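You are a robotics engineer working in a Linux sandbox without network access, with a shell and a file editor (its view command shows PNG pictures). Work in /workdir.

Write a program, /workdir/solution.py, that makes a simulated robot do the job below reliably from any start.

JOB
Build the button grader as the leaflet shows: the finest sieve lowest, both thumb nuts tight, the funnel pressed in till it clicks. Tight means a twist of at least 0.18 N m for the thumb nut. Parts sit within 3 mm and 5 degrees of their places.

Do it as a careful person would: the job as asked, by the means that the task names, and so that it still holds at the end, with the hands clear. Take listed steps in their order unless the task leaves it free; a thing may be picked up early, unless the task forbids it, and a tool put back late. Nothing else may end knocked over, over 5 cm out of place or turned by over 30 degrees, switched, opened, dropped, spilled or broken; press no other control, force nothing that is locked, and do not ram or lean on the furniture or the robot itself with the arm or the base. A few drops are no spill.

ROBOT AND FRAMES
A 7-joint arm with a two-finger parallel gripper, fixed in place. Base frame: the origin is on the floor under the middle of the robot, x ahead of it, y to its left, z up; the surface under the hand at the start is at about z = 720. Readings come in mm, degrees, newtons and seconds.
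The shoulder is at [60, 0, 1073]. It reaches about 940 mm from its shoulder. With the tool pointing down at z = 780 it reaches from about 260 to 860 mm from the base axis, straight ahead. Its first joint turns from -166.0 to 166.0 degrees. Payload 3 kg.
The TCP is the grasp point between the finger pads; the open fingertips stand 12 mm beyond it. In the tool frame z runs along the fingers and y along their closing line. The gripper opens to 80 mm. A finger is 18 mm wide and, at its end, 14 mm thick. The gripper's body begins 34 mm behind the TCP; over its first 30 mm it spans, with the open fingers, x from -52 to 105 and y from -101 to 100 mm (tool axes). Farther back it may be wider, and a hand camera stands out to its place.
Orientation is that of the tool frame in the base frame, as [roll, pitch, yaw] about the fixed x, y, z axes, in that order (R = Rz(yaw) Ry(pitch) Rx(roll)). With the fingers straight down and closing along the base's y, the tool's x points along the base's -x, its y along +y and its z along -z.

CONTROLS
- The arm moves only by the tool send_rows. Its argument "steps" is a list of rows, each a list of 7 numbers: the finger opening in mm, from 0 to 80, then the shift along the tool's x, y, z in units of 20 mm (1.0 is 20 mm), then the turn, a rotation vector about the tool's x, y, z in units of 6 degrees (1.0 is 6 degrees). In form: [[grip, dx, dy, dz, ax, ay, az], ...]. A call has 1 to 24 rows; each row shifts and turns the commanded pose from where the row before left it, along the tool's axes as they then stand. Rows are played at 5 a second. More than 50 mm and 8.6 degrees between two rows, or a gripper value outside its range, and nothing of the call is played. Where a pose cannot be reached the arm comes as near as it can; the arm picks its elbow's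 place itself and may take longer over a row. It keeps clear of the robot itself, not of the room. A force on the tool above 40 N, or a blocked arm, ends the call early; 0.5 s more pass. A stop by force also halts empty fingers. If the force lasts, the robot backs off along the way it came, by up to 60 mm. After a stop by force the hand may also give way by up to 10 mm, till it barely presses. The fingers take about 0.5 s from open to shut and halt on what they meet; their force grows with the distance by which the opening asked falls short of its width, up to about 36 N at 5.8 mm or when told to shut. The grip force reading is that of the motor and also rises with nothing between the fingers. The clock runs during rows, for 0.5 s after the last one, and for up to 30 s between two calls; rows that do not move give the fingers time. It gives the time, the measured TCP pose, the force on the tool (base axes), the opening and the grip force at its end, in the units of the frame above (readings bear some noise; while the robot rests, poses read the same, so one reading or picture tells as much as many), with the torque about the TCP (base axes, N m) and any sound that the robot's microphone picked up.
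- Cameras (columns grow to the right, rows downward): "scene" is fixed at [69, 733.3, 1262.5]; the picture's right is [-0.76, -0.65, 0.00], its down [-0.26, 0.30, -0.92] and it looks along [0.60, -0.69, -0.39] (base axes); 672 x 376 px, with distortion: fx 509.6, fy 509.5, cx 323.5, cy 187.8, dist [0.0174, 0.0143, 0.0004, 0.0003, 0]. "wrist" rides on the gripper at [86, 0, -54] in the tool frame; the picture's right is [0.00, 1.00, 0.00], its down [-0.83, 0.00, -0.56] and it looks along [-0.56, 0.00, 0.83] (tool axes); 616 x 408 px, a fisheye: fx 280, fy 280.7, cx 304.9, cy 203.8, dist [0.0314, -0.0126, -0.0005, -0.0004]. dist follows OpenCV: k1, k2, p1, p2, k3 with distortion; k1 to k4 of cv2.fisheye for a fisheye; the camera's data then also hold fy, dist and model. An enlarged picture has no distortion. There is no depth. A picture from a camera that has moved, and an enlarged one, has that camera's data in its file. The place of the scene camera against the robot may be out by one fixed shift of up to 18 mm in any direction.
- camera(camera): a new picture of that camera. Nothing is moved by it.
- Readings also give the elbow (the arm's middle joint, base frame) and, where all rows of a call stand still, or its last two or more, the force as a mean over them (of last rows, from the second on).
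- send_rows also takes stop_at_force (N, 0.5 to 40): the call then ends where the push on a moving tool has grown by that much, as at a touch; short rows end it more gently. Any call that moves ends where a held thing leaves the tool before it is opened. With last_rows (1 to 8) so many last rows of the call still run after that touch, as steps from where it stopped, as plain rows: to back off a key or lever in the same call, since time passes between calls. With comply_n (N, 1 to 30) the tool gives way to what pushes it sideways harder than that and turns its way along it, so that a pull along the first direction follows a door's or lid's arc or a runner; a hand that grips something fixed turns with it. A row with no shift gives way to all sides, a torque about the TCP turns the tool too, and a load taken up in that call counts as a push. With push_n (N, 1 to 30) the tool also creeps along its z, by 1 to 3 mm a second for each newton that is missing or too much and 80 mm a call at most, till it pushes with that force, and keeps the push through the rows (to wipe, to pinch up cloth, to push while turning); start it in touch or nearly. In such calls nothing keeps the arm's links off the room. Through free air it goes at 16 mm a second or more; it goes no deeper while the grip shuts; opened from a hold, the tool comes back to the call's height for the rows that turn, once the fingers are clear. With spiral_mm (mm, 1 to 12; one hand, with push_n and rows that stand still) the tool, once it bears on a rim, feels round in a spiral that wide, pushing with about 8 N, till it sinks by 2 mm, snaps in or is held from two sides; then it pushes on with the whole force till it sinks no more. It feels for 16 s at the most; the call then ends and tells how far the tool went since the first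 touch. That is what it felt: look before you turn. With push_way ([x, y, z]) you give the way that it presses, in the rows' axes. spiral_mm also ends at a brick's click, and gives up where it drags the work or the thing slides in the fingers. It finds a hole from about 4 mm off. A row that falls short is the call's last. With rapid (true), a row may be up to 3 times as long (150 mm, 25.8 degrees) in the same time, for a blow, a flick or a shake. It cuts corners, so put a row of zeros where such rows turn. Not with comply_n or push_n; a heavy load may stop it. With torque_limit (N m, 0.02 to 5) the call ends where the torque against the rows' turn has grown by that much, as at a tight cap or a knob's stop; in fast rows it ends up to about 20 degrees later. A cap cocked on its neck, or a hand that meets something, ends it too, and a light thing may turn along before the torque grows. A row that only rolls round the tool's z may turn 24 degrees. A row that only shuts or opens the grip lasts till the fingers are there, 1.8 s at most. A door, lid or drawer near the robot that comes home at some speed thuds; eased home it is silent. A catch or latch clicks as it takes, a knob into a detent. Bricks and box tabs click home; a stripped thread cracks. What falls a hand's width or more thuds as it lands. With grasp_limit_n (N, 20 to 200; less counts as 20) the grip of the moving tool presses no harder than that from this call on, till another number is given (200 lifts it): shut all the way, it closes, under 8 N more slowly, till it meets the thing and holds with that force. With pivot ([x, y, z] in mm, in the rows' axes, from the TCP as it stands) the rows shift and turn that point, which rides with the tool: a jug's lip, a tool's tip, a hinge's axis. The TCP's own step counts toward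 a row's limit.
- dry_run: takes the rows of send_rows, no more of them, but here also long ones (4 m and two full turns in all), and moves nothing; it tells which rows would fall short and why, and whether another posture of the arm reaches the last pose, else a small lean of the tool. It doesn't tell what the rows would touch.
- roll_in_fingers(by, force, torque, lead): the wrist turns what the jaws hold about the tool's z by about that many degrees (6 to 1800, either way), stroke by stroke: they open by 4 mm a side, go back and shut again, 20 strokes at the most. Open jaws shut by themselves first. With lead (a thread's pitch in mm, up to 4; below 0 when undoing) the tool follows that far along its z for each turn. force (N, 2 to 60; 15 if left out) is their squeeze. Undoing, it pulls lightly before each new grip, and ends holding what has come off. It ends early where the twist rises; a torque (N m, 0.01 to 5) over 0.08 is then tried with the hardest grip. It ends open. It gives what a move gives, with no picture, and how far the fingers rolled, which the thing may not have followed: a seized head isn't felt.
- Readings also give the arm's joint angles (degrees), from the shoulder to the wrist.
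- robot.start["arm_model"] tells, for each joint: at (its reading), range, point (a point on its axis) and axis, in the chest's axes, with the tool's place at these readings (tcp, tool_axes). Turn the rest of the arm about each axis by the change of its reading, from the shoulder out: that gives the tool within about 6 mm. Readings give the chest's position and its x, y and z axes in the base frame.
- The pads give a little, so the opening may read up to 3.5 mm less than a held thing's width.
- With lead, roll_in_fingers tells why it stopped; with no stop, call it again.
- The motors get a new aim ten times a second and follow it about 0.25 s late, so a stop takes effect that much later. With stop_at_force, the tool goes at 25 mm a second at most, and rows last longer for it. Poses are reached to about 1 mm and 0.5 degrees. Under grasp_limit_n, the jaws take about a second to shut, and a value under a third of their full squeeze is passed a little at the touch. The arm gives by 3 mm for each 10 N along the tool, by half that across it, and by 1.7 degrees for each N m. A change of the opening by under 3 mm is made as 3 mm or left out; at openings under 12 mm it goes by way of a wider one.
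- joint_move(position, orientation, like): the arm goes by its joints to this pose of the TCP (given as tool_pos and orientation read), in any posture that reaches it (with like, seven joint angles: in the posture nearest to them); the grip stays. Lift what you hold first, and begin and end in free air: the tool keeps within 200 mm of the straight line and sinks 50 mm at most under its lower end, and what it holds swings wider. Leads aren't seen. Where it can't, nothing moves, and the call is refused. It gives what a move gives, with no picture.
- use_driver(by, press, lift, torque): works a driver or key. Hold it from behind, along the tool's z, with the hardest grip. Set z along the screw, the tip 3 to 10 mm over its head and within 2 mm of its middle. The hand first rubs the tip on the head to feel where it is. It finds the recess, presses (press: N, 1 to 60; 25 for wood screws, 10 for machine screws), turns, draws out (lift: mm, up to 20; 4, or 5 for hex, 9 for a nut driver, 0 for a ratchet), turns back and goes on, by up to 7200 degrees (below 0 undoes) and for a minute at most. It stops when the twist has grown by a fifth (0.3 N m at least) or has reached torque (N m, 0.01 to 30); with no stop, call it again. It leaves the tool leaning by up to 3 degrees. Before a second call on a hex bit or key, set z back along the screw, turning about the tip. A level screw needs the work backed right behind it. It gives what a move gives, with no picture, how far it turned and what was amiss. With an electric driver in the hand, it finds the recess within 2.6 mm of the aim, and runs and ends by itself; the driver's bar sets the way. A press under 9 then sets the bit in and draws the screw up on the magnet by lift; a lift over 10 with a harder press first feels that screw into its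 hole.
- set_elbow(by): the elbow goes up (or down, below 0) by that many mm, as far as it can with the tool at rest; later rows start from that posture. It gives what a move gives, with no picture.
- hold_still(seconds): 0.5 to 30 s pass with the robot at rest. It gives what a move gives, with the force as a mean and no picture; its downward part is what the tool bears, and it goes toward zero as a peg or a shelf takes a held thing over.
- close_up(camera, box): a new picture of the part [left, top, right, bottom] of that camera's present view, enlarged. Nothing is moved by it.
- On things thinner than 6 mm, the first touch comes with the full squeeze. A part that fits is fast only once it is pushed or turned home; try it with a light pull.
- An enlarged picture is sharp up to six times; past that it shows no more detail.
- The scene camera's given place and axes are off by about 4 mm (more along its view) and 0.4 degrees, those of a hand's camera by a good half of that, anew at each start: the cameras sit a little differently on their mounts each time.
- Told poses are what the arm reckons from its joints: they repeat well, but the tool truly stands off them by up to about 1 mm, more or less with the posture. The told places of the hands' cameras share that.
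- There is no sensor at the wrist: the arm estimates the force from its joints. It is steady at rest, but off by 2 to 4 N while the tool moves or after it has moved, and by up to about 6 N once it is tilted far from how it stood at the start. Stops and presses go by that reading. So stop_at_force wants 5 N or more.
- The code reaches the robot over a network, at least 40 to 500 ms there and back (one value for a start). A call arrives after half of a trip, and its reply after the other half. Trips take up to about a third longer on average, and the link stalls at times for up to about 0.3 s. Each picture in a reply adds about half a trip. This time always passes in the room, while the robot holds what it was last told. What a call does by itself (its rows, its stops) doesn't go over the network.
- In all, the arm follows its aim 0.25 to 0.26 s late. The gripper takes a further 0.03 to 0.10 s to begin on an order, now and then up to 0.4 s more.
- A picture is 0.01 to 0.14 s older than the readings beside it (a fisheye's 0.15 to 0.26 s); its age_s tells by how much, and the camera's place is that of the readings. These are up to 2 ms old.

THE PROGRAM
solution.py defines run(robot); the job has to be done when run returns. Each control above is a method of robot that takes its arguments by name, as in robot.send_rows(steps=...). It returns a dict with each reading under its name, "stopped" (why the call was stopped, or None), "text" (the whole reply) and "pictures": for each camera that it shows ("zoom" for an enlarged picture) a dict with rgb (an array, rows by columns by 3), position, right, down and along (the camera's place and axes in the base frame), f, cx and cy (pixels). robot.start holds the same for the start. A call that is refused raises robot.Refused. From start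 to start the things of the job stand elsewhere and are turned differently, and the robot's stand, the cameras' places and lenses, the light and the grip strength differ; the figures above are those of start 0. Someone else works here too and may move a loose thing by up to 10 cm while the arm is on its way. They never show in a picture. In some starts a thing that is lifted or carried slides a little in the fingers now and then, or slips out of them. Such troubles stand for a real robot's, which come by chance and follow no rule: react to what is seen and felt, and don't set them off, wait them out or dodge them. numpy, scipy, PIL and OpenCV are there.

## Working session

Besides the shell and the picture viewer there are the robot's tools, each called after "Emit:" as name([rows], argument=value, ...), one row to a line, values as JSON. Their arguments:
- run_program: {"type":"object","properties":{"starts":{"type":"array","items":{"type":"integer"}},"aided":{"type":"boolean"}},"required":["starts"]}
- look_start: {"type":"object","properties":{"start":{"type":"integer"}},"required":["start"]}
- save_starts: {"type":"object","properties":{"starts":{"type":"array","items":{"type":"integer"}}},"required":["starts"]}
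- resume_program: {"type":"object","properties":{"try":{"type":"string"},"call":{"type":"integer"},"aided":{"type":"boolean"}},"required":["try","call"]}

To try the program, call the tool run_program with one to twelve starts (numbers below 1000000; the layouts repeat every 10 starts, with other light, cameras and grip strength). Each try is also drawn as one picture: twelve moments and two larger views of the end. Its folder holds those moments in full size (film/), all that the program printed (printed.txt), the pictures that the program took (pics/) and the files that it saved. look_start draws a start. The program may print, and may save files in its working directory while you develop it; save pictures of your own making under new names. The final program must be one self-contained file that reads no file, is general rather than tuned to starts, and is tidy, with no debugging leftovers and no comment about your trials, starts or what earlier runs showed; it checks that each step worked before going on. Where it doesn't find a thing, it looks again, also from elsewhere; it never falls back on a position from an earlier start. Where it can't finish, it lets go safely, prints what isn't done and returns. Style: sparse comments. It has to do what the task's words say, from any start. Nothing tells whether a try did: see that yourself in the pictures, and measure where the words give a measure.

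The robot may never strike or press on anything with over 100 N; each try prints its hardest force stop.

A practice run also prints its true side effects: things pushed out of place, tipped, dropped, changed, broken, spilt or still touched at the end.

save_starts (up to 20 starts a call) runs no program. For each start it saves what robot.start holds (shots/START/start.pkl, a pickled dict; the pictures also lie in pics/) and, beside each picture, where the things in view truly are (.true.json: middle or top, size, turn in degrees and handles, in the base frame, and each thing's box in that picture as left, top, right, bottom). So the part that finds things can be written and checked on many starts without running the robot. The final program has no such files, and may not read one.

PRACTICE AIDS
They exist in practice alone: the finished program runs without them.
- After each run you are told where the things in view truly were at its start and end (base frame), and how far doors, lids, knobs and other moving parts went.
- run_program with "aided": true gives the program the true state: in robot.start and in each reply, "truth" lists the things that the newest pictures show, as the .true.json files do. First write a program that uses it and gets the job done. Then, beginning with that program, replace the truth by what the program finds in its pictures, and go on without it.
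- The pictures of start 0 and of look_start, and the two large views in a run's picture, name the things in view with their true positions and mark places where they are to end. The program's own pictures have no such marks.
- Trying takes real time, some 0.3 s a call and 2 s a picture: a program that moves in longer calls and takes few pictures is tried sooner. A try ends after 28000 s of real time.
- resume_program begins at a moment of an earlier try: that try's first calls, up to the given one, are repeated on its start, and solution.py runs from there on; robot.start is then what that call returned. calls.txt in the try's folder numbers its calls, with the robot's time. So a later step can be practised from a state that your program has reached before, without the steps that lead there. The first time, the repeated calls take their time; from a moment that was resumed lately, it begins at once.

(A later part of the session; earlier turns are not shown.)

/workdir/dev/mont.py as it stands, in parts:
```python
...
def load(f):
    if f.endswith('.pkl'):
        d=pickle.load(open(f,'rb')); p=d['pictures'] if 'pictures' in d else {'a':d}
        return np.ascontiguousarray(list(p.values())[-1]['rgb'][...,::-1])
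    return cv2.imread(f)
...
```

```bash
cd /workdir; ls -la . src dev runs; cat src/a_head.py; cat src/b_vision.py
```

```text
.:
total 40
drwxr-xr-x  8 agent agent 4096 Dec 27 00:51 .
drwxr-xr-x 22 root  root  4096 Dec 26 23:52 ..
drwxr-xr-x  2 agent agent 4096 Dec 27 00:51 dev
drwxr-xr-x  2 agent agent 4096 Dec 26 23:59 pics
drwxr-xr-x 14 agent agent 4096 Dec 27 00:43 runs
drwxr-xr-x 12 agent agent 4096 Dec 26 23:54 shots
-rw-r--r--  1 agent agent 4906 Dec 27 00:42 solution.py
drwxr-xr-x  2 agent agent 4096 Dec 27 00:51 src
drwxr-xr-x  3 agent agent 4096 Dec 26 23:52 start0

dev:
total 72
drwxr-xr-x 2 agent agent  4096 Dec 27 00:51 .
drwxr-xr-x 8 agent agent  4096 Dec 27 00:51 ..
-rw-r--r-- 1 agent agent  1038 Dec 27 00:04 ba.py
-rw-r--r-- 1 agent agent  2365 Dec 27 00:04 ba2.py
-rw-r--r-- 1 agent agent  1223 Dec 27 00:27 body0.py
-rw-r--r-- 1 agent agent  2233 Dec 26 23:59 cam0.py
-rw-r--r-- 1 agent agent  2272 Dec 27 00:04 fit0.py
-rw-r--r-- 1 agent agent   787 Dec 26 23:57 kin.py
-rw-r--r-- 1 agent agent  3659 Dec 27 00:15 lib0.py
-rw-r--r-- 1 agent agent   835 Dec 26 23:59 mont.py
-rw-r--r-- 1 agent agent 18590 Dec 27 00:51 sol.py
-rw-r--r-- 1 agent agent  1357 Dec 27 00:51 t.py
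-rw-r--r-- 1 agent agent   386 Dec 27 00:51 t1.py
-rw-r--r-- 1 agent agent   256 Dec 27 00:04 x0.npy

runs:
total 56
drwxr-xr-x 14 agent agent 4096 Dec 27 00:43 .
drwxr-xr-x  8 agent agent 4096 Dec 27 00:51 ..
drwxr-xr-x  4 agent agent 4096 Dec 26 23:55 002_start0
drwxr-xr-x  4 agent agent 4096 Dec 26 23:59 003_start0
drwxr-xr-x  4 agent agent 4096 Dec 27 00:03 004_start0
drwxr-xr-x  4 agent agent 4096 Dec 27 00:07 005_start0
drwxr-xr-x  4 agent agent 4096 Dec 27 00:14 006_start0
drwxr-xr-x  4 agent agent 4096 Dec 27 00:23 007_start0
drwxr-xr-x  4 agent agent 4096 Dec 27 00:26 008_start0
drwxr-xr-x  4 agent agent 4096 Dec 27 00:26 008_start1
drwxr-xr-x  4 agent agent 4096 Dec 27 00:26 008_start8
drwxr-xr-x  4 agent agent 4096 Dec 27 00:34 009_start0
drwxr-xr-x  4 agent agent 4096 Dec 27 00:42 010_start0
drwxr-xr-x  4 agent agent 4096 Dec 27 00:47 011_start0

src:
total 32
drwxr-xr-x 2 agent agent  4096 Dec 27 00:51 .
drwxr-xr-x 8 agent agent  4096 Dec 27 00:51 ..
-rw-r--r-- 1 agent agent  5004 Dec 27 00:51 a_head.py
-rw-r--r-- 1 agent agent 13586 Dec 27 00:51 b_vision.py
"""Builds the button grader: pan, five sieves, lid, clamp bar, two thumb nuts, funnel.

Lengths are in mm and angles in degrees. A part's frame has its origin in the middle of
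its underside and z along its axis.
"""
from dataclasses import dataclass, field

import cv2
import numpy as np
from scipy import ndimage
from scipy.optimize import linear_sum_assignment
from scipy.spatial.transform import Rotation

TABLE = 720.0
UP = np.array([0.0, 0.0, 1.0])
SHOULDER = np.array([60.0, 0.0, 1073.0])
ROD_OFFSET, ROD_TOP, PLATE_TOP = 68.0, 184.0, 12.0
STACK_PITCH, BAR_SEAT, FUNNEL_SEAT, THREAD_TOP, THREAD_LEAD = 22.0, 155.0, 165.0, 172.0, 1.0
WALL_RADIUS = 43.4
RINGS = ("catch pan", "blue sieve", "green sieve", "yellow sieve", "orange sieve", "red sieve")
HUES = {"blue sieve": 222, "green sieve": 145, "yellow sieve": 48, "orange sieve": 24, "red sieve": 356}
NUTS = ("first thumb nut", "second thumb nut")
ORDER = RINGS + ("sieve lid", "clamp bar") + NUTS + ("funnel",)


class Failed(Exception):
    """A step that did not work."""


# ---------------------------------------------------------------- geometry

def heading(angle):
    a = np.radians(angle)
    return np.stack([np.cos(a), np.sin(a), np.zeros_like(a)], axis=-1)


def azimuth(v):
    return np.degrees(np.arctan2(v[..., 1], v[..., 0]))


def wrap(angle, period=360.0):
    return (angle + period / 2) % period - period / 2


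def unit(v):
    return v / (np.linalg.norm(v, axis=-1, keepdims=True) + 1e-12)


def turn(vector):
    return Rotation.from_rotvec(vector, degrees=True).as_matrix()


def rotvec(matrix):
    return Rotation.from_matrix(matrix).as_rotvec(degrees=True)


def flat(v):
    return np.asarray(v, float) * [1, 1, 0]


@dataclass
class Pose:
    p: np.ndarray
    R: np.ndarray = field(default_factory=lambda: np.eye(3))

    def __matmul__(self, other):
        return Pose(self.p + self.R @ other.p, self.R @ other.R)

    def inverse(self):
        return Pose(-self.R.T @ self.p, self.R.T)

    def points(self, local):
        return np.asarray(local, float) @ self.R.T + self.p

    def shifted(self, by):
        return Pose(self.p + by, self.R)

    @property
    def yaw(self):
        return azimuth(self.R[:, 0])

    @property
    def tilt(self):
        return np.degrees(np.arccos(min(1.0, abs(self.R[2, 2]))))


def upright(xy, height=0.0, yaw=0.0):
    return Pose(np.array([xy[0], xy[1], TABLE + height]), turn(UP * yaw))


def pointing_down(yaw, pitch=0.0):
    """Tool axes with x towards yaw, leaning by pitch about the closing line."""
    yaw, pitch = np.broadcast_arrays(np.asarray(yaw, float), np.asarray(pitch, float))
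    angles = np.stack([np.full(yaw.shape, 180.0), -pitch, yaw], axis=-1)
    return Rotation.from_euler("xyz", angles, degrees=True).as_matrix()


@dataclass
class Shape:
    """The edges of a part as a camera sees them from above."""
    radius: float
    height: float
    circles: tuple          # x, radius, z
    slab: tuple = ()        # half length, half width, z
    walls: tuple = ()       # x, radius, lowest z, highest z

    def top_edges(self):
        points, tangents = [], []
        for x, radius, z in self.circles:
            a = np.linspace(0, 360, int(np.clip(2.2 * radius, 16, 72)), endpoint=False)
            points.append(heading(a) * radius + [x, 0, z])
            tangents.append(heading(a + 90))
        if self.slab:
            for k in range(4):
                along, out = self.slab[k % 2], self.slab[1 - k % 2]
                s = np.linspace(4 - along, along - 4, int(along / 2.5))[:, None]
                points.append(heading(90.0 * k) * s + heading(90.0 * k + 90) * out + UP * self.slab[2])
                tangents.append(heading(90.0 * k) + 0 * s)
        return np.vstack(points), np.vstack(tangents)

    def edges(self, eye):
        points, tangents = ([a] for a in self.top_edges())
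        for x, radius, low, high in self.walls:
            centre = np.array([x, 0.0, 0.0])
            distance = np.linalg.norm(flat(eye - centre))
            z = np.linspace(low, high, int(np.clip((high - low) / 3, 4, 24)))[:, None]
            for side in (-1, 1):
                a = azimuth(eye - centre) + side * np.degrees(np.arccos(min(1.0, radius / distance)))
                points.append(centre + heading(a) * radius + UP * z)
                tangents.append(UP + 0 * z)
        return np.vstack(points), np.vstack(tangents)


SHAPES = {
    "base": Shape(100, 18, ((0, 47, 18), (0, 42, 18)), (84.1, 54.3, 10.6),
                  ((-ROD_OFFSET, 3.35, 25, 155), (ROD_OFFSET, 3.35, 25, 155))),
    "ring": Shape(45, 28, ((0, 45, 28), (0, 41.85, 28))),
    "lid": Shape(45, 34, ((0, 45, 11), (0, 18, 34), (0, 15.3, 34))),
    "bar": Shape(86, 10, ((0, 19.5, 10), (-ROD_OFFSET, 4.3, 10), (ROD_OFFSET, 4.3, 10)), (82.1, 27.1, 10)),
    "nut": Shape(13.5, 14, ((0, 13.2, 14), (0, 3.1, 14))),
    "funnel": Shape(29, 43, ((0, 29, 43), (0, 26.7, 43))),
}


def kind_of(name):
    return "ring" if name in RINGS else name.split()[-1]


# ---------------------------------------------------------------- pictures

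def finger_balls(opening):
    """Spheres (x, y, z, radius) that cover both fingers, in tool axes."""
    one = [(x, y, z, 5.0) for x in (-4.5, 4.5) for y in (4.5, 9.5) for z in (7.0, 0.0)]
    one += [(0, 9, -6, 10.0), (0, 17, -16, 11.0), (0, 22, -27, 12.0)]
    one = np.array(one) + [0, opening / 2, 0, 0]
    return np.vstack([one, one * [1, -1, 1, 1]])


class View:
    """A picture of the hand camera. mount is the shared correction of that camera's place."""

    def __init__(self, picture, tool, opening, mount):
        self.rgb, self.tool, self.mount = picture["rgb"], tool, mount
        self.told_position = np.array(picture["position"], float)
        u, _, vt = np.linalg.svd(np.array([picture[k] for k in ("right", "down", "along")], float))
        self.told_axes = u @ vt
        self.f = np.array([picture["f"], picture.get("fy", picture["f"])])
        self.centre = np.array([picture["cx"], picture["cy"]])
        self.fisheye = np.array(picture["dist"]) if picture.get("model") == "fisheye" else None
        self.tone = cv2.GaussianBlur(np.sqrt(self.rgb.astype(np.float32) + 8) * 16, (0, 0), 0.8)
        self.open = self.unblocked(opening)

    def camera(self, change=0.0):
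        mount = self.mount + change
        return self.told_position + mount[:3] @ self.told_axes, turn(mount[3:]) @ self.told_axes

    def bend(self, angle):
        return 1 + sum(k * angle ** (2 * i + 2) for i, k in enumerate(self.fisheye))

    def project(self, points, change=0.0):
        position, axes = self.camera(change)
        c = (points - position) @ axes.T
        if self.fisheye is None:
            return c[..., :2] / np.maximum(c[..., 2:], 1e-3) * self.f + self.centre
        off_axis = np.linalg.norm(c[..., :2], axis=-1, keepdims=True) + 1e-9
        angle = np.minimum(np.arctan2(off_axis, c[..., 2:]), 1.4)
        return c[..., :2] / off_axis * angle * self.bend(angle) * self.f + self.centre

    def rays(self, pixels):
        x = (pixels - self.centre) / self.f
        if self.fisheye is not None:
            angle = seen = np.linalg.norm(x, axis=-1, keepdims=True) + 1e-9
            for _ in range(5):
                angle = seen / self.bend(angle)
            x = x / seen * np.tan(np.minimum(angle, 1.5))
        return unit(np.concatenate([x, np.ones_like(x[..., :1])], axis=-1)) @ self.camera()[1]

    def grid(self, step=1):
        rows, columns = np.mgrid[:self.rgb.shape[0]:step, :self.rgb.shape[1]:step]
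        return np.stack([columns, rows], axis=-1).astype(float)

    def unblocked(self, opening):
        """1 where the picture shows the room rather than the hand or the lens's rim."""
        rays = self.rays(self.grid(2))
        position, axes = self.camera()
        free = rays @ axes[2] > np.cos(1.07)
        rays, eye = rays @ self.tool.R, self.tool.inverse().points(position)
        free &= rays[..., 2] > -0.36 * rays[..., 0]
        for ball in finger_balls(opening):
            to_ball = ball[:3] - eye
            free &= rays @ unit(to_ball) < np.sqrt(1 - (ball[3] + 0.8) ** 2 / (to_ball @ to_ball))
        free = cv2.resize(free.astype(np.float32), self.rgb.shape[1::-1], interpolation=cv2.INTER_NEAREST)
        return cv2.erode(free, np.ones((5, 5)), borderValue=0)

    def colours(self, points):
        pixels = self.project(points)[None]
        return sample(self.rgb, pixels)[0][sample(self.open, pixels)[0] > 0.9].astype(float)


def sample(image, pixels, method=cv2.INTER_LINEAR):
    return cv2.remap(image, np.clip(pixels, -9, 9999).astype(np.float32), None, method)


class Chart:
    """Edge directions on level planes round a point, pooled over several views."""

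    def __init__(self, views, centre, reach, step):
        self.views, self.step, self.layers = views, step, {}
        self.size = 8 * int(np.ceil(reach / step / 4))
        self.origin = np.array(centre[:2]) - (self.size - 1) * step / 2

    def cells(self, points):
        return (np.asarray(points)[..., :2] - self.origin) / self.step

    def rectified(self, view, z):
        """The view as it would lie on the plane at height z, and its weight there."""
        s = (np.arange(-1, self.size // 8 + 1) * 8 + 3.5) * self.step
        points = np.stack(np.meshgrid(s + self.origin[0], s + self.origin[1], [TABLE + z]), axis=-1)[:, :, 0]
        to_eye = view.camera()[0] - points
        sharpness = view.f[0] * to_eye[..., 2] / (to_eye ** 2).sum(axis=-1) * self.step
        coarse = np.dstack([view.project(points).clip(-2000, 3000), np.minimum(sharpness, 1) ** 2])
        fine = cv2.resize(coarse.astype(np.float32), None, fx=8, fy=8)[8:-8, 8:-8]
        blur = 0.4 * sharpness.max()
        tone = cv2.GaussianBlur(view.tone, (0, 0), blur) if blur > 0.6 else view.tone
        return sample(tone, fine[..., :2]), (sample(view.open, fine[..., :2]) > 0.99) * fine[..., 2]

    def layer(self, z):
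        if z not in self.layers:
            total, weights = 0, 1e-3
            for view in self.views:
                image, weight = self.rectified(view, z)
                gx, gy = (cv2.Sobel(image, -1, *d, scale=1 / 8) for d in ((1, 0), (0, 1)))
                xx, yy, xy = (gx * gx).sum(axis=2), (gy * gy).sum(axis=2), (gx * gy).sum(axis=2)
                total = total + (xx - yy + 2j * xy) * (weight / (xx + yy + 30))
                weights = weights + weight
            self.layers[z] = total / weights
        return self.layers[z]

    def match(self, shape, xy, yaw):
        """How well the shape's top edges agree with the chart at each of the places xy."""
        points, tangents = (a @ turn(UP * yaw).T for a in shape.top_edges())
        normals = -np.exp(-2j * np.radians(azimuth(tangents)))
        cells = np.rint(self.cells(xy[:, None] + points[:, :2])).astype(int).clip(0, self.size - 1)
        heights = points[:, 2].round(1)
        return sum((self.layer(z)[cells[:, heights == z, 1], cells[:, heights == z, 0]]
                    * normals[heights == z]).real.sum(axis=1) for z in set(heights)) / len(points)

    def find(self, kind, count, height=0.0):
        """The best places for a kind of part that stands at this height, as (score, pose)."""
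        shape = SHAPES[kind]
        circles = [(radius, z) for x, radius, z in shape.circles if x == 0]
        score = 0
        for radius, z in circles:
            half = int(radius / self.step) + 2
            y, x = np.mgrid[-half:half + 1, -half:half + 1]
            band = np.maximum(0, 1 - abs(np.hypot(x, y) - radius / self.step))
            kernel = band / band.sum() * np.exp(2j * np.arctan2(y, x))
            layer = self.layer(z + height)
            score = score + sum(cv2.filter2D(np.float32(part(layer)), -1, np.float32(part(kernel)))
                                for part in (np.real, np.imag)) / len(circles)
        peaks = np.argwhere(score == ndimage.maximum_filter(score, int(circles[0][0] / self.step / 2)))
        peaks = peaks[np.argsort(-score[tuple(peaks.T)])[:count]]
        found = []
        for row, column in peaks:
            xy, yaw, value = self.origin + np.array([column, row]) * self.step, 0.0, score[row, column]
            if shape.slab:
                near = xy + np.mgrid[-2:3, -2:3].reshape(2, -1).T * self.step
                lifted = Shape(0, 0, tuple((x, r, z + height) for x, r, z in shape.circles),
                               shape.slab[:2] + (shape.slab[2] + height,))
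                table = np.array([self.match(lifted, near, a) for a in np.arange(0, 180, 1.5)])
                i, j = np.unravel_index(table.argmax(), table.shape)
                xy, yaw, value = near[j], 1.5 * i, table.max()
            found.append((float(value), upright(xy, height, yaw)))
        return sorted(found, key=lambda item: -item[0])


class EdgeFit:
    """Lays a shape's edges on the edges in pictures, by moving its pose and the camera's mount.

    spread is the doubt about the pose: shifts along and turns about its own axes, through pivot.
    """

    def __init__(self, views, shape, pose, spread, pivot=(0, 0, 0), mount_spread=(0,) * 6):
        self.views, self.shape, self.start = views, shape, pose
        self.pivot = np.array(pivot, float)
        self.spread = np.r_[spread, mount_spread].astype(float)
        self.free = np.flatnonzero(self.spread)
        self.random = np.random.default_rng(0)

    def expand(self, x):
        change = np.zeros(12)
        change[self.free] = x * self.spread[self.free]
        R = turn(change[3:6])
        return self.start @ Pose(self.pivot + change[:3] - R @ self.pivot, R), change[6:]

    def probe(self, x, scale):
        """Edge strengths along the normals of the shape's edges, and how these move with x."""
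        pose, mount = self.expand(x)
        nudged = [self.expand(x + 0.01 * e) for e in np.eye(len(x))]
        rows = []
        for view in self.views:
            points, tangents = self.shape.edges(pose.inverse().points(view.camera(mount)[0]))
            pixels = view.project(pose.points(points), mount)
            seen = sample(view.open, pixels[None])[0] > 0.9
            points, tangents, pixels = points[seen], tangents[seen], pixels[seen]
            along = unit(view.project(pose.points(points + 0.1 * tangents), mount) - pixels)
            normal = along[:, ::-1] * [1, -1]
            slopes = [((view.project(p.points(points), m) - pixels) * normal).sum(axis=1) for p, m in nudged]
            rows.append((view, pixels, along, normal, np.stack(slopes, axis=1) * 100))
        slopes = np.vstack([row[-1] for row in rows])
        if len(slopes) < 20:
            raise Failed("the part is out of sight")
        typical = scale * np.median(np.linalg.norm(slopes, axis=1))
        width = int(np.clip(3.5 * typical, 4, 90))
        offsets = np.arange(-width - 0.5, width + 0.6, 0.5)[:, None]
        strengths = []
        for view, pixels, along, normal, _ in rows:
            if len(pixels):
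                line = pixels[:, None] + normal[:, None] * offsets
                strips = [sample(view.tone, line + k * along[:, None], cv2.INTER_CUBIC) for k in (-2, 0, 2)]
                mean = sum(strips) / 3
                across = np.linalg.norm(mean[:, 2:] - mean[:, :-2], axis=2)
                lengthwise = np.linalg.norm(strips[2] - strips[0], axis=2)[:, 1:-1] / 4
                strengths.append(np.maximum(across - lengthwise, 0) * sample(view.open, line[:, 1:-1]))
        g = np.vstack(strengths)
        peak = np.zeros_like(g)
        peak[:, 1:-1] = (g[:, 1:-1] > g[:, :-2]) & (g[:, 1:-1] >= g[:, 2:])
        return slopes, g, peak * g ** 2 / (g ** 2 + 36), width, typical

    def search(self, x, scale, count):
        """Good places near x, found by drawing many and breeding the best."""
        slopes, _, peaks, width, typical = self.probe(x, scale)
        sigma = 2 * max(0.7, typical / 5)
        table = np.minimum(ndimage.gaussian_filter1d(peaks, sigma, axis=1) * sigma * 2.5,
                           ndimage.maximum_filter1d(peaks, int(6 * sigma), axis=1))
        table[:, [0, -1]] = 0
        rows = np.arange(len(slopes))

        def value(steps):
            index = np.rint(2 * (steps @ slopes.T + width)).astype(int).clip(0, 2 * width * 2)
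            return table[rows, index].mean(axis=1) - 0.003 * ((x + steps) ** 2).sum(axis=1)

        steps = self.random.normal(size=(min(4000, 150 * 2 ** len(x)), len(x))) * scale
        for narrowing in (0.3, 0.15):
            best = steps[np.argsort(-value(steps))[:10 * count]]
            brood = best[:, None] + self.random.normal(size=(len(best), 40, len(x))) * scale * narrowing
            brood[:, 0] = best
            steps = brood[np.arange(len(best)), value(brood.reshape(-1, len(x))).reshape(len(best), -1).argmax(1)]
        chosen = []
        for step in steps[np.argsort(-value(steps))]:
            if len(chosen) < count and all(abs(slopes @ (step - c)).mean() > sigma / 2 for c in chosen):
                chosen.append(step)
        return [x + step for step in chosen], typical

    def polish(self, x):
        for tolerance in (1.5, 1.0, 0.7, 0.7):
            slopes, g, peaks, width, _ = self.probe(x, 0.0)
            offsets, rows = np.arange(g.shape[1]) / 2 - width, np.arange(len(g))
            i = (peaks / (1 + (offsets / tolerance) ** 2)).argmax(axis=1).clip(1, g.shape[1] - 2)
            a, b, c = g[rows, i - 1], g[rows, i], g[rows, i + 1]
            miss = offsets[i] + np.clip(0.25 * (a - c) / np.minimum(a - 2 * b + c, -1e-6), -0.3, 0.3)
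            weight = peaks[rows, i] / (1 + (miss / tolerance) ** 2) ** 2
            x = x + np.linalg.solve(slopes.T @ (slopes * weight[:, None]) + np.eye(len(x)),
                                    slopes.T @ (weight * miss) - x)
        return float(np.mean(peaks[rows, i] * np.exp(-0.5 * miss ** 2))), x

    def solve(self):
        """Returns the share of edges that were met, the pose and the change of the mount."""
        zero = np.zeros(len(self.free))
        guesses, first = self.search(zero, 1.0, 5)
        results = []
        for x in guesses + [zero]:
            scale = 0.3
            while first * scale > 0.8:
                x, scale = self.search(x, scale, 1)[0][0], scale * 0.35
            results.append(self.polish(x))
        score, x = max(results, key=lambda r: r[0] - 0.002 * r[1] @ r[1])
        return (score, *self.expand(x))


def fit(views, kind, pose, spread, pivot=(0, 0, 0)):
    try:
        return EdgeFit(views, SHAPES[kind], pose, spread, pivot).solve()[:2]
    except Failed:
        return 0.0, pose
```

```bash
cd /workdir; cat dev/t.py; cat dev/t1.py; cat dev/lib0.py; cat dev/body0.py; cat dev/mont.py
```

```text
import sys, pickle, time, json, glob, os, importlib.util
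import numpy as np, cv2
np.set_printoptions(precision=2,suppress=True,linewidth=170)
src=''.join(open(f).read() for f in sorted(glob.glob('/workdir/src/[a-z]_*.py')))
open('/workdir/dev/sol.py','w').write(src)
sys.path.insert(0,'/workdir/dev')
from sol import *
from mont import mont
def rpy(o): return Rotation.from_euler('xyz',o,degrees=True).as_matrix()
def load(f,mount=None,opening=None,key=None):
    d=pickle.load(open(f,'rb')); p=d['pictures'][key] if key else list(d['pictures'].values())[-1]
    v=View(p,Pose(np.array(d['tool_pos']),rpy(d['orientation'])),d.get('gripper_width',80) if opening is None else opening,np.zeros(6) if mount is None else mount); v.d=d
    return v
def draw(v,items,sc=1,mask=True):
    im=v.rgb[...,::-1].astype(np.float32)
    if mask: im[...,2]+=(1-v.open)*50
    im=cv2.resize(im.clip(0,255).astype(np.uint8),None,fx=sc,fy=sc,interpolation=cv2.INTER_CUBIC)
    for kind,pose in items:
        sh=SHAPES[kind] if isinstance(kind,str) else kind
        P,_=sh.edges(pose.inverse().points(v.camera()[0]))
        for u in (v.project(pose.points(P))+.5)*sc-.5:
            if np.all(np.abs(u)<1e4): cv2.circle(im,(int(u[0]*16),int(u[1]*16)),12,(255,0,255),-1,cv2.LINE_AA,4)
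    return im
def show(ims,cols=2,scale=1.0): mont(ims,cols,'/workdir/pics/m.png',scale)
from t import *
for s in range(10):
    v=load(f'/workdir/shots/{s}/start.pkl',key='wrist'); t0=time.time()
    c=Chart([v],v.tool.p+[150,0,0],650,1.5)
    f=c.find('base',14); t1=time.time()
    r=[fit([v],'base',p,(2,2,2,0,0,1.5)) for _,p in f[:3]]
    print(s,[(round(a,2),p.p[:2].round(),round(p.yaw),round(b,2)) for (a,_),(b,p) in zip(f,r)],round(t1-t0,1),round(time.time()-t1,1))
import pickle
import numpy as np
from scipy.spatial.transform import Rotation as Rot

def rpy(o): return Rot.from_euler('xyz', o, degrees=True).as_matrix()
def down(yaw, tilt=0.0):
    return rpy([180, 0, yaw]) @ Rot.from_euler('y', tilt, degrees=True).as_matrix()

class Arm:
    def __init__(s, robot):
        s.r = robot; s.last = robot.start; s.grip = float(min(80, robot.start['gripper_width'])); s.n = 0
    @property
    def p(s): return np.array(s.last['tool_pos'], float)
    @property
    def R(s): return rpy(s.last['orientation'])
    def rows(s, p, R, grip, v=40., w=8.):
        p0, R0 = s.p, s.R
        rv = Rot.from_matrix(R0.T @ R).as_rotvec(degrees=True)
        n = int(max(1, np.ceil(np.linalg.norm(p - p0) / v), np.ceil(np.linalg.norm(rv) / w)))
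        out = []
        for i in range(n):
            Ri = R0 @ Rot.from_rotvec(rv * i / n, degrees=True).as_matrix()
            out.append([grip, *(Ri.T @ (p - p0) / n / 20), *(rv / n / 6)])
        return [[float(x) for x in r] for r in out]
    def go(s, p, R=None, grip=None, v=40., w=8., **kw):
        p = np.array(p, float); R = s.R if R is None else R
        if grip is not None: s.grip = grip
        rows = s.rows(p, R, s.grip, v, w)
        for i in range(0, len(rows), 24):
            s.last = s.r.send_rows(steps=rows[i:i + 24], **kw)
            if s.last['stopped']: break
        print('go', p.round(1), 'err', (s.p - p).round(2), 'rot', Rot.from_matrix(s.R @ R.T).as_rotvec(degrees=True).round(2), 'F', s.last['ft_force'], 'w', s.last['gripper_width'], s.last['gripper_force'], s.last['stopped'], 't', s.last['clock'])
        return s.last
    def save(s, name, r):
        d = {k: v for k, v in r.items()}
        d.setdefault('tool_pos', s.last['tool_pos']); d.setdefault('orientation', s.last['orientation'])
        pickle.dump(d, open(f'{name}.pkl', 'wb'))
    def pic(s, name):
        r = s.r.camera(camera='wrist'); s.save(name, r); return r['pictures']['wrist']
    def zoom(s, name, pic, P, size):
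        import cv2
        M = np.array([pic['right'], pic['down'], pic['along']])
        c = M @ (np.array(P) - pic['position'])
        th = np.arctan2(np.hypot(*c[:2]), c[2]); k = pic['dist']
        td = th * (1 + k[0] * th**2 + k[1] * th**4 + k[2] * th**6 + k[3] * th**8)
        u = c[:2] / np.hypot(*c[:2]) * td * [pic['f'], pic['fy']] + [pic['cx'], pic['cy']]
        h = size / np.linalg.norm(c) * pic['f'] / 2
        box = [u[0] - h * 1.5, u[1] - h, u[0] + h * 1.5, u[1] + h]
        box = [int(np.clip(b, 0, m)) for b, m in zip(box, [616, 408, 616, 408])]
        r = s.r.close_up(camera='wrist', box=box); s.save(name, r)
        z = r['pictures']['zoom']
        return z

def scene_zoom(a, name, P, size):
    pic = a.r.start['pictures']['scene']
    M = np.array([pic['right'], pic['down'], pic['along']])
    c = M @ (np.array(P) - pic['position'])
    u = c[:2] / c[2] * pic['f'] + [pic['cx'], pic['cy']]
    h = size / c[2] * pic['f'] / 2
    box = [u[0] - h * 1.7, u[1] - h, u[0] + h * 1.7, u[1] + h]
    a.save(name, a.r.close_up(camera='scene', box=[int(np.clip(b, 0, m)) for b, m in zip(box, [672, 376, 672, 376])]))

def unit(a): return np.array([np.cos(np.radians(a)), np.sin(np.radians(a)), 0])
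def tr(a, name):
    print('   TRUTH', [(t['centre'], t['tilt'], t['yaw'], t['foot_top_z']) for t in a.last['truth'] if t['name'] == name])
def look(a, tag, P, size):
    a.r.hold_still(seconds=0.5)
    pic = a.pic(tag); a.zoom(tag + 'z', pic, P, size)
    a.last = a.r.hold_still(seconds=0.5)
def say(a, r):
    a.last = r
    print('  >>', ' | '.join(l for l in r['text'].split('\n') if not l.startswith(('chest', 'elbow', 'joint'))))
import numpy as np
from scipy.spatial.transform import Rotation as Rot
AX=np.array([[0,0,1],[0,1,0],[0,0,1],[0,1,0],[0,0,1],[0,1,0],[0,0,1.]])
PT=np.array([[0,0,0],[0,0,0],[0,0,316],[82.5,0,316],[0,0,700],[0,0,700],[-88,0,807.]])
TCP=np.array([-88,0,907.]); SH=np.array([60,0,1073.])
def fk(q):
    R=np.eye(3); t=SH.copy(); F=[]
    for a,p,x in zip(AX,PT,q):
        J=Rot.from_rotvec(a*x,degrees=True).as_matrix(); t=t+R@(p-J@p); R=R@J; F.append((R,t))
    return F
def row(a,b,r,n): return np.c_[np.linspace(a,b,n),np.full(n,r)]
FORE=np.vstack([row([0,85,700],[0,85,700],50,1),row([0,60,700],[0,60,700],52,1),row([0,82,660],[0,60,500],40,5),row([0,20,480],[0,0,380],60,3)])
WRIST=np.vstack([row([0,-12,700],[0,20,700],52,2),row([-88,0,655],[-88,0,750],46,5),row([-44,0,690],[-44,0,690],52,1)])
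HAND=np.vstack([row([0,-80,-55],[0,80,-55],23,9),row([0,-80,-90],[0,85,-90],26,7),row([0,0,-135],[0,0,-135],50,1),
  row([40,-40,-128],[54,-54,-128],27,2),row([40,0,-95],[75,0,-80],10,4),row([91,0,-62],[91,0,-62],20,1),row([-40,0,-65],[-40,0,-90],18,2)])
def balls(q):
    F=fk(q); o=[]
    for (R,t),S in ((F[4],FORE),(F[5],WRIST),(F[6],HAND+[*TCP,0])):
        o.append(np.c_[S[:,:3]@R.T+t,S[:,3]])
    return np.vstack(o)
import sys, cv2, numpy as np, pickle
def load(f):
    if f.endswith('.pkl'):
        d=pickle.load(open(f,'rb')); p=d['pictures'] if 'pictures' in d else {'a':d}
        return np.ascontiguousarray(list(p.values())[-1]['rgb'][...,::-1])
    return cv2.imread(f)
def mont(ims,cols,out,scale=1.0):
    h=max(i.shape[0] for i in ims); w=max(i.shape[1] for i in ims)
    rows=(len(ims)+cols-1)//cols
    M=np.zeros((rows*h,cols*w,3),np.uint8)
    for k,i in enumerate(ims):
        if i.ndim==2: i=cv2.cvtColor(i,cv2.COLOR_GRAY2BGR)
        M[k//cols*h:k//cols*h+i.shape[0],k%cols*w:k%cols*w+i.shape[1]]=i
    if scale!=1: M=cv2.resize(M,None,fx=scale,fy=scale,interpolation=cv2.INTER_AREA)
    cv2.imwrite(out,M)
if __name__=='__main__':
    mont([load(f) for f in sys.argv[3:]],int(sys.argv[1]),'/workdir/pics/m.png',float(sys.argv[2]))
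```

View /workdir/start0/pics/000_scene.png

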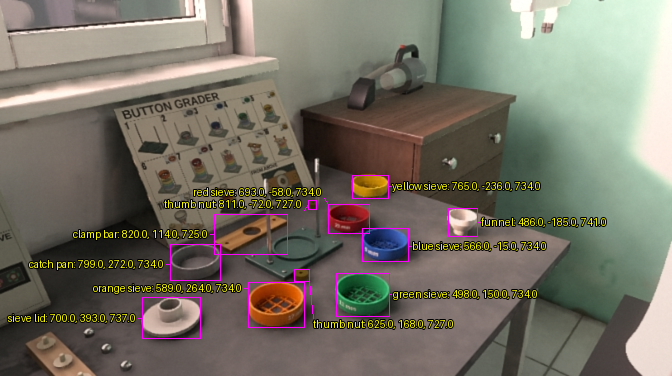

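```bash
cd /workdir; python dev/mont.py 3 0.85 $(for i in 0 1 2 3 4 5 6 7 8 9; do ls shots/$i/pics/*wrist.png; done); ls shots/0 shots/0/pics; python -c "
import json,glob
for s in range(10):
    T={}
    for f in glob.glob(f'shots/{s}/pics/*.true.json'):
        d=json.load(open(f))
        L=d if isinstance(d,list) else d.get('things',d)
        for t in L: T[(t['name'],tuple(t.get('centre',t.get('top'))))]=t
    print(s,[(k[0][:14],[round(x) for x in k[1][:2]]) for k in T])
"
```

```text
shots/0:
pics
start.pkl

shots/0/pics:
000_scene.json
000_scene.png
000_scene.true.json
000_wrist.json
000_wrist.png
000_wrist.true.json
0 [('catch pan', [799, 272]), ('blue sieve', [566, -15]), ('green sieve', [498, 150]), ('yellow sieve', [765, -236]), ('orange sieve', [589, 264]), ('red sieve', [693, -58]), ('sieve lid', [700, 393]), ('clamp bar', [820, 114]), ('thumb nut', [811, -72]), ('thumb nut', [625, 168]), ('funnel', [486, -185])]
1 [('catch pan', [540, -238]), ('blue sieve', [559, -445]), ('green sieve', [461, 73]), ('yellow sieve', [712, -529]), ('orange sieve', [465, -97]), ('red sieve', [687, -396]), ('sieve lid', [655, 42]), ('clamp bar', [788, -223]), ('thumb nut', [666, -55]), ('thumb nut', [742, -82]), ('funnel', [500, -578]), ('button centre', [610, 145])]
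2 [('catch pan', [743, 315]), ('blue sieve', [524, -73]), ('green sieve', [422, 373]), ('yellow sieve', [698, -112]), ('orange sieve', [610, 378]), ('red sieve', [525, 152]), ('sieve lid', [775, 453]), ('clamp bar', [768, 154]), ('thumb nut', [605, 474]), ('thumb nut', [596, 57]), ('funnel', [668, 51])]
3 [('catch pan', [750, 273]), ('blue sieve', [463, -9]), ('green sieve', [445, 291]), ('yellow sieve', [782, -174]), ('orange sieve', [553, 150]), ('red sieve', [741, -40]), ('sieve lid', [762, 383]), ('clamp bar', [824, 130]), ('thumb nut', [552, 239]), ('thumb nut', [569, 47]), ('funnel', [645, -191])]
4 [('catch pan', [230, 718]), ('blue sieve', [458, 745]), ('green sieve', [88, 597]), ('yellow sieve', [682, 484]), ('orange sieve', [206, 528]), ('red sieve', [622, 636]), ('sieve lid', [97, 764]), ('clamp bar', [362, 478]), ('thumb nut', [263, 804]), ('thumb nut', [501, 624]), ('funnel', [558, 504])]
5 [('catch pan', [560, 443]), ('blue sieve', [570, 143]), ('green sieve', [324, 446]), ('yellow sieve', [884, 129]), ('orange sieve', [487, 269]), ('red sieve', [758, 227]), ('sieve lid', [528, 589]), ('clamp bar', [737, 412]), ('thumb nut', [383, 350]), ('thumb nut', [696, 131]), ('funnel', [733, -62])]
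6 [('catch pan', [484, 589]), ('blue sieve', [478, 259]), ('green sieve', [241, 556]), ('yellow sieve', [866, 272]), ('orange sieve', [380, 477]), ('red sieve', [735, 310]), ('sieve lid', [429, 720]), ('clamp bar', [646, 527]), ('thumb nut', [393, 351]), ('thumb nut', [470, 406]), ('funnel', [757, 152])]
7 [('catch pan', [503, 466]), ('blue sieve', [695, 193]), ('green sieve', [341, 456]), ('yellow sieve', [854, 175]), ('orange sieve', [455, 264]), ('red sieve', [772, 343]), ('sieve lid', [439, 604]), ('clamp bar', [654, 510]), ('thumb nut', [582, 627]), ('thumb nut', [560, 217]), ('funnel', [736, 87])]
8 [('catch pan', [119, 734]), ('blue sieve', [265, 542]), ('green sieve', [8, 559]), ('yellow sieve', [633, 462]), ('orange sieve', [138, 609]), ('red sieve', [483, 662]), ('sieve lid', [-9, 741]), ('clamp bar', [298, 764]), ('thumb nut', [100, 487]), ('thumb nut', [384, 538]), ('funnel', [389, 384])]
9 [('catch pan', [590, 201]), ('blue sieve', [596, 72]), ('green sieve', [529, 489]), ('yellow sieve', [790, -117]), ('orange sieve', [638, 353]), ('red sieve', [747, 72]), ('sieve lid', [738, 505]), ('clamp bar', [799, 256]), ('thumb nut', [843, 103]), ('thumb nut', [693, -63]), ('funnel', [448, -23])]
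```

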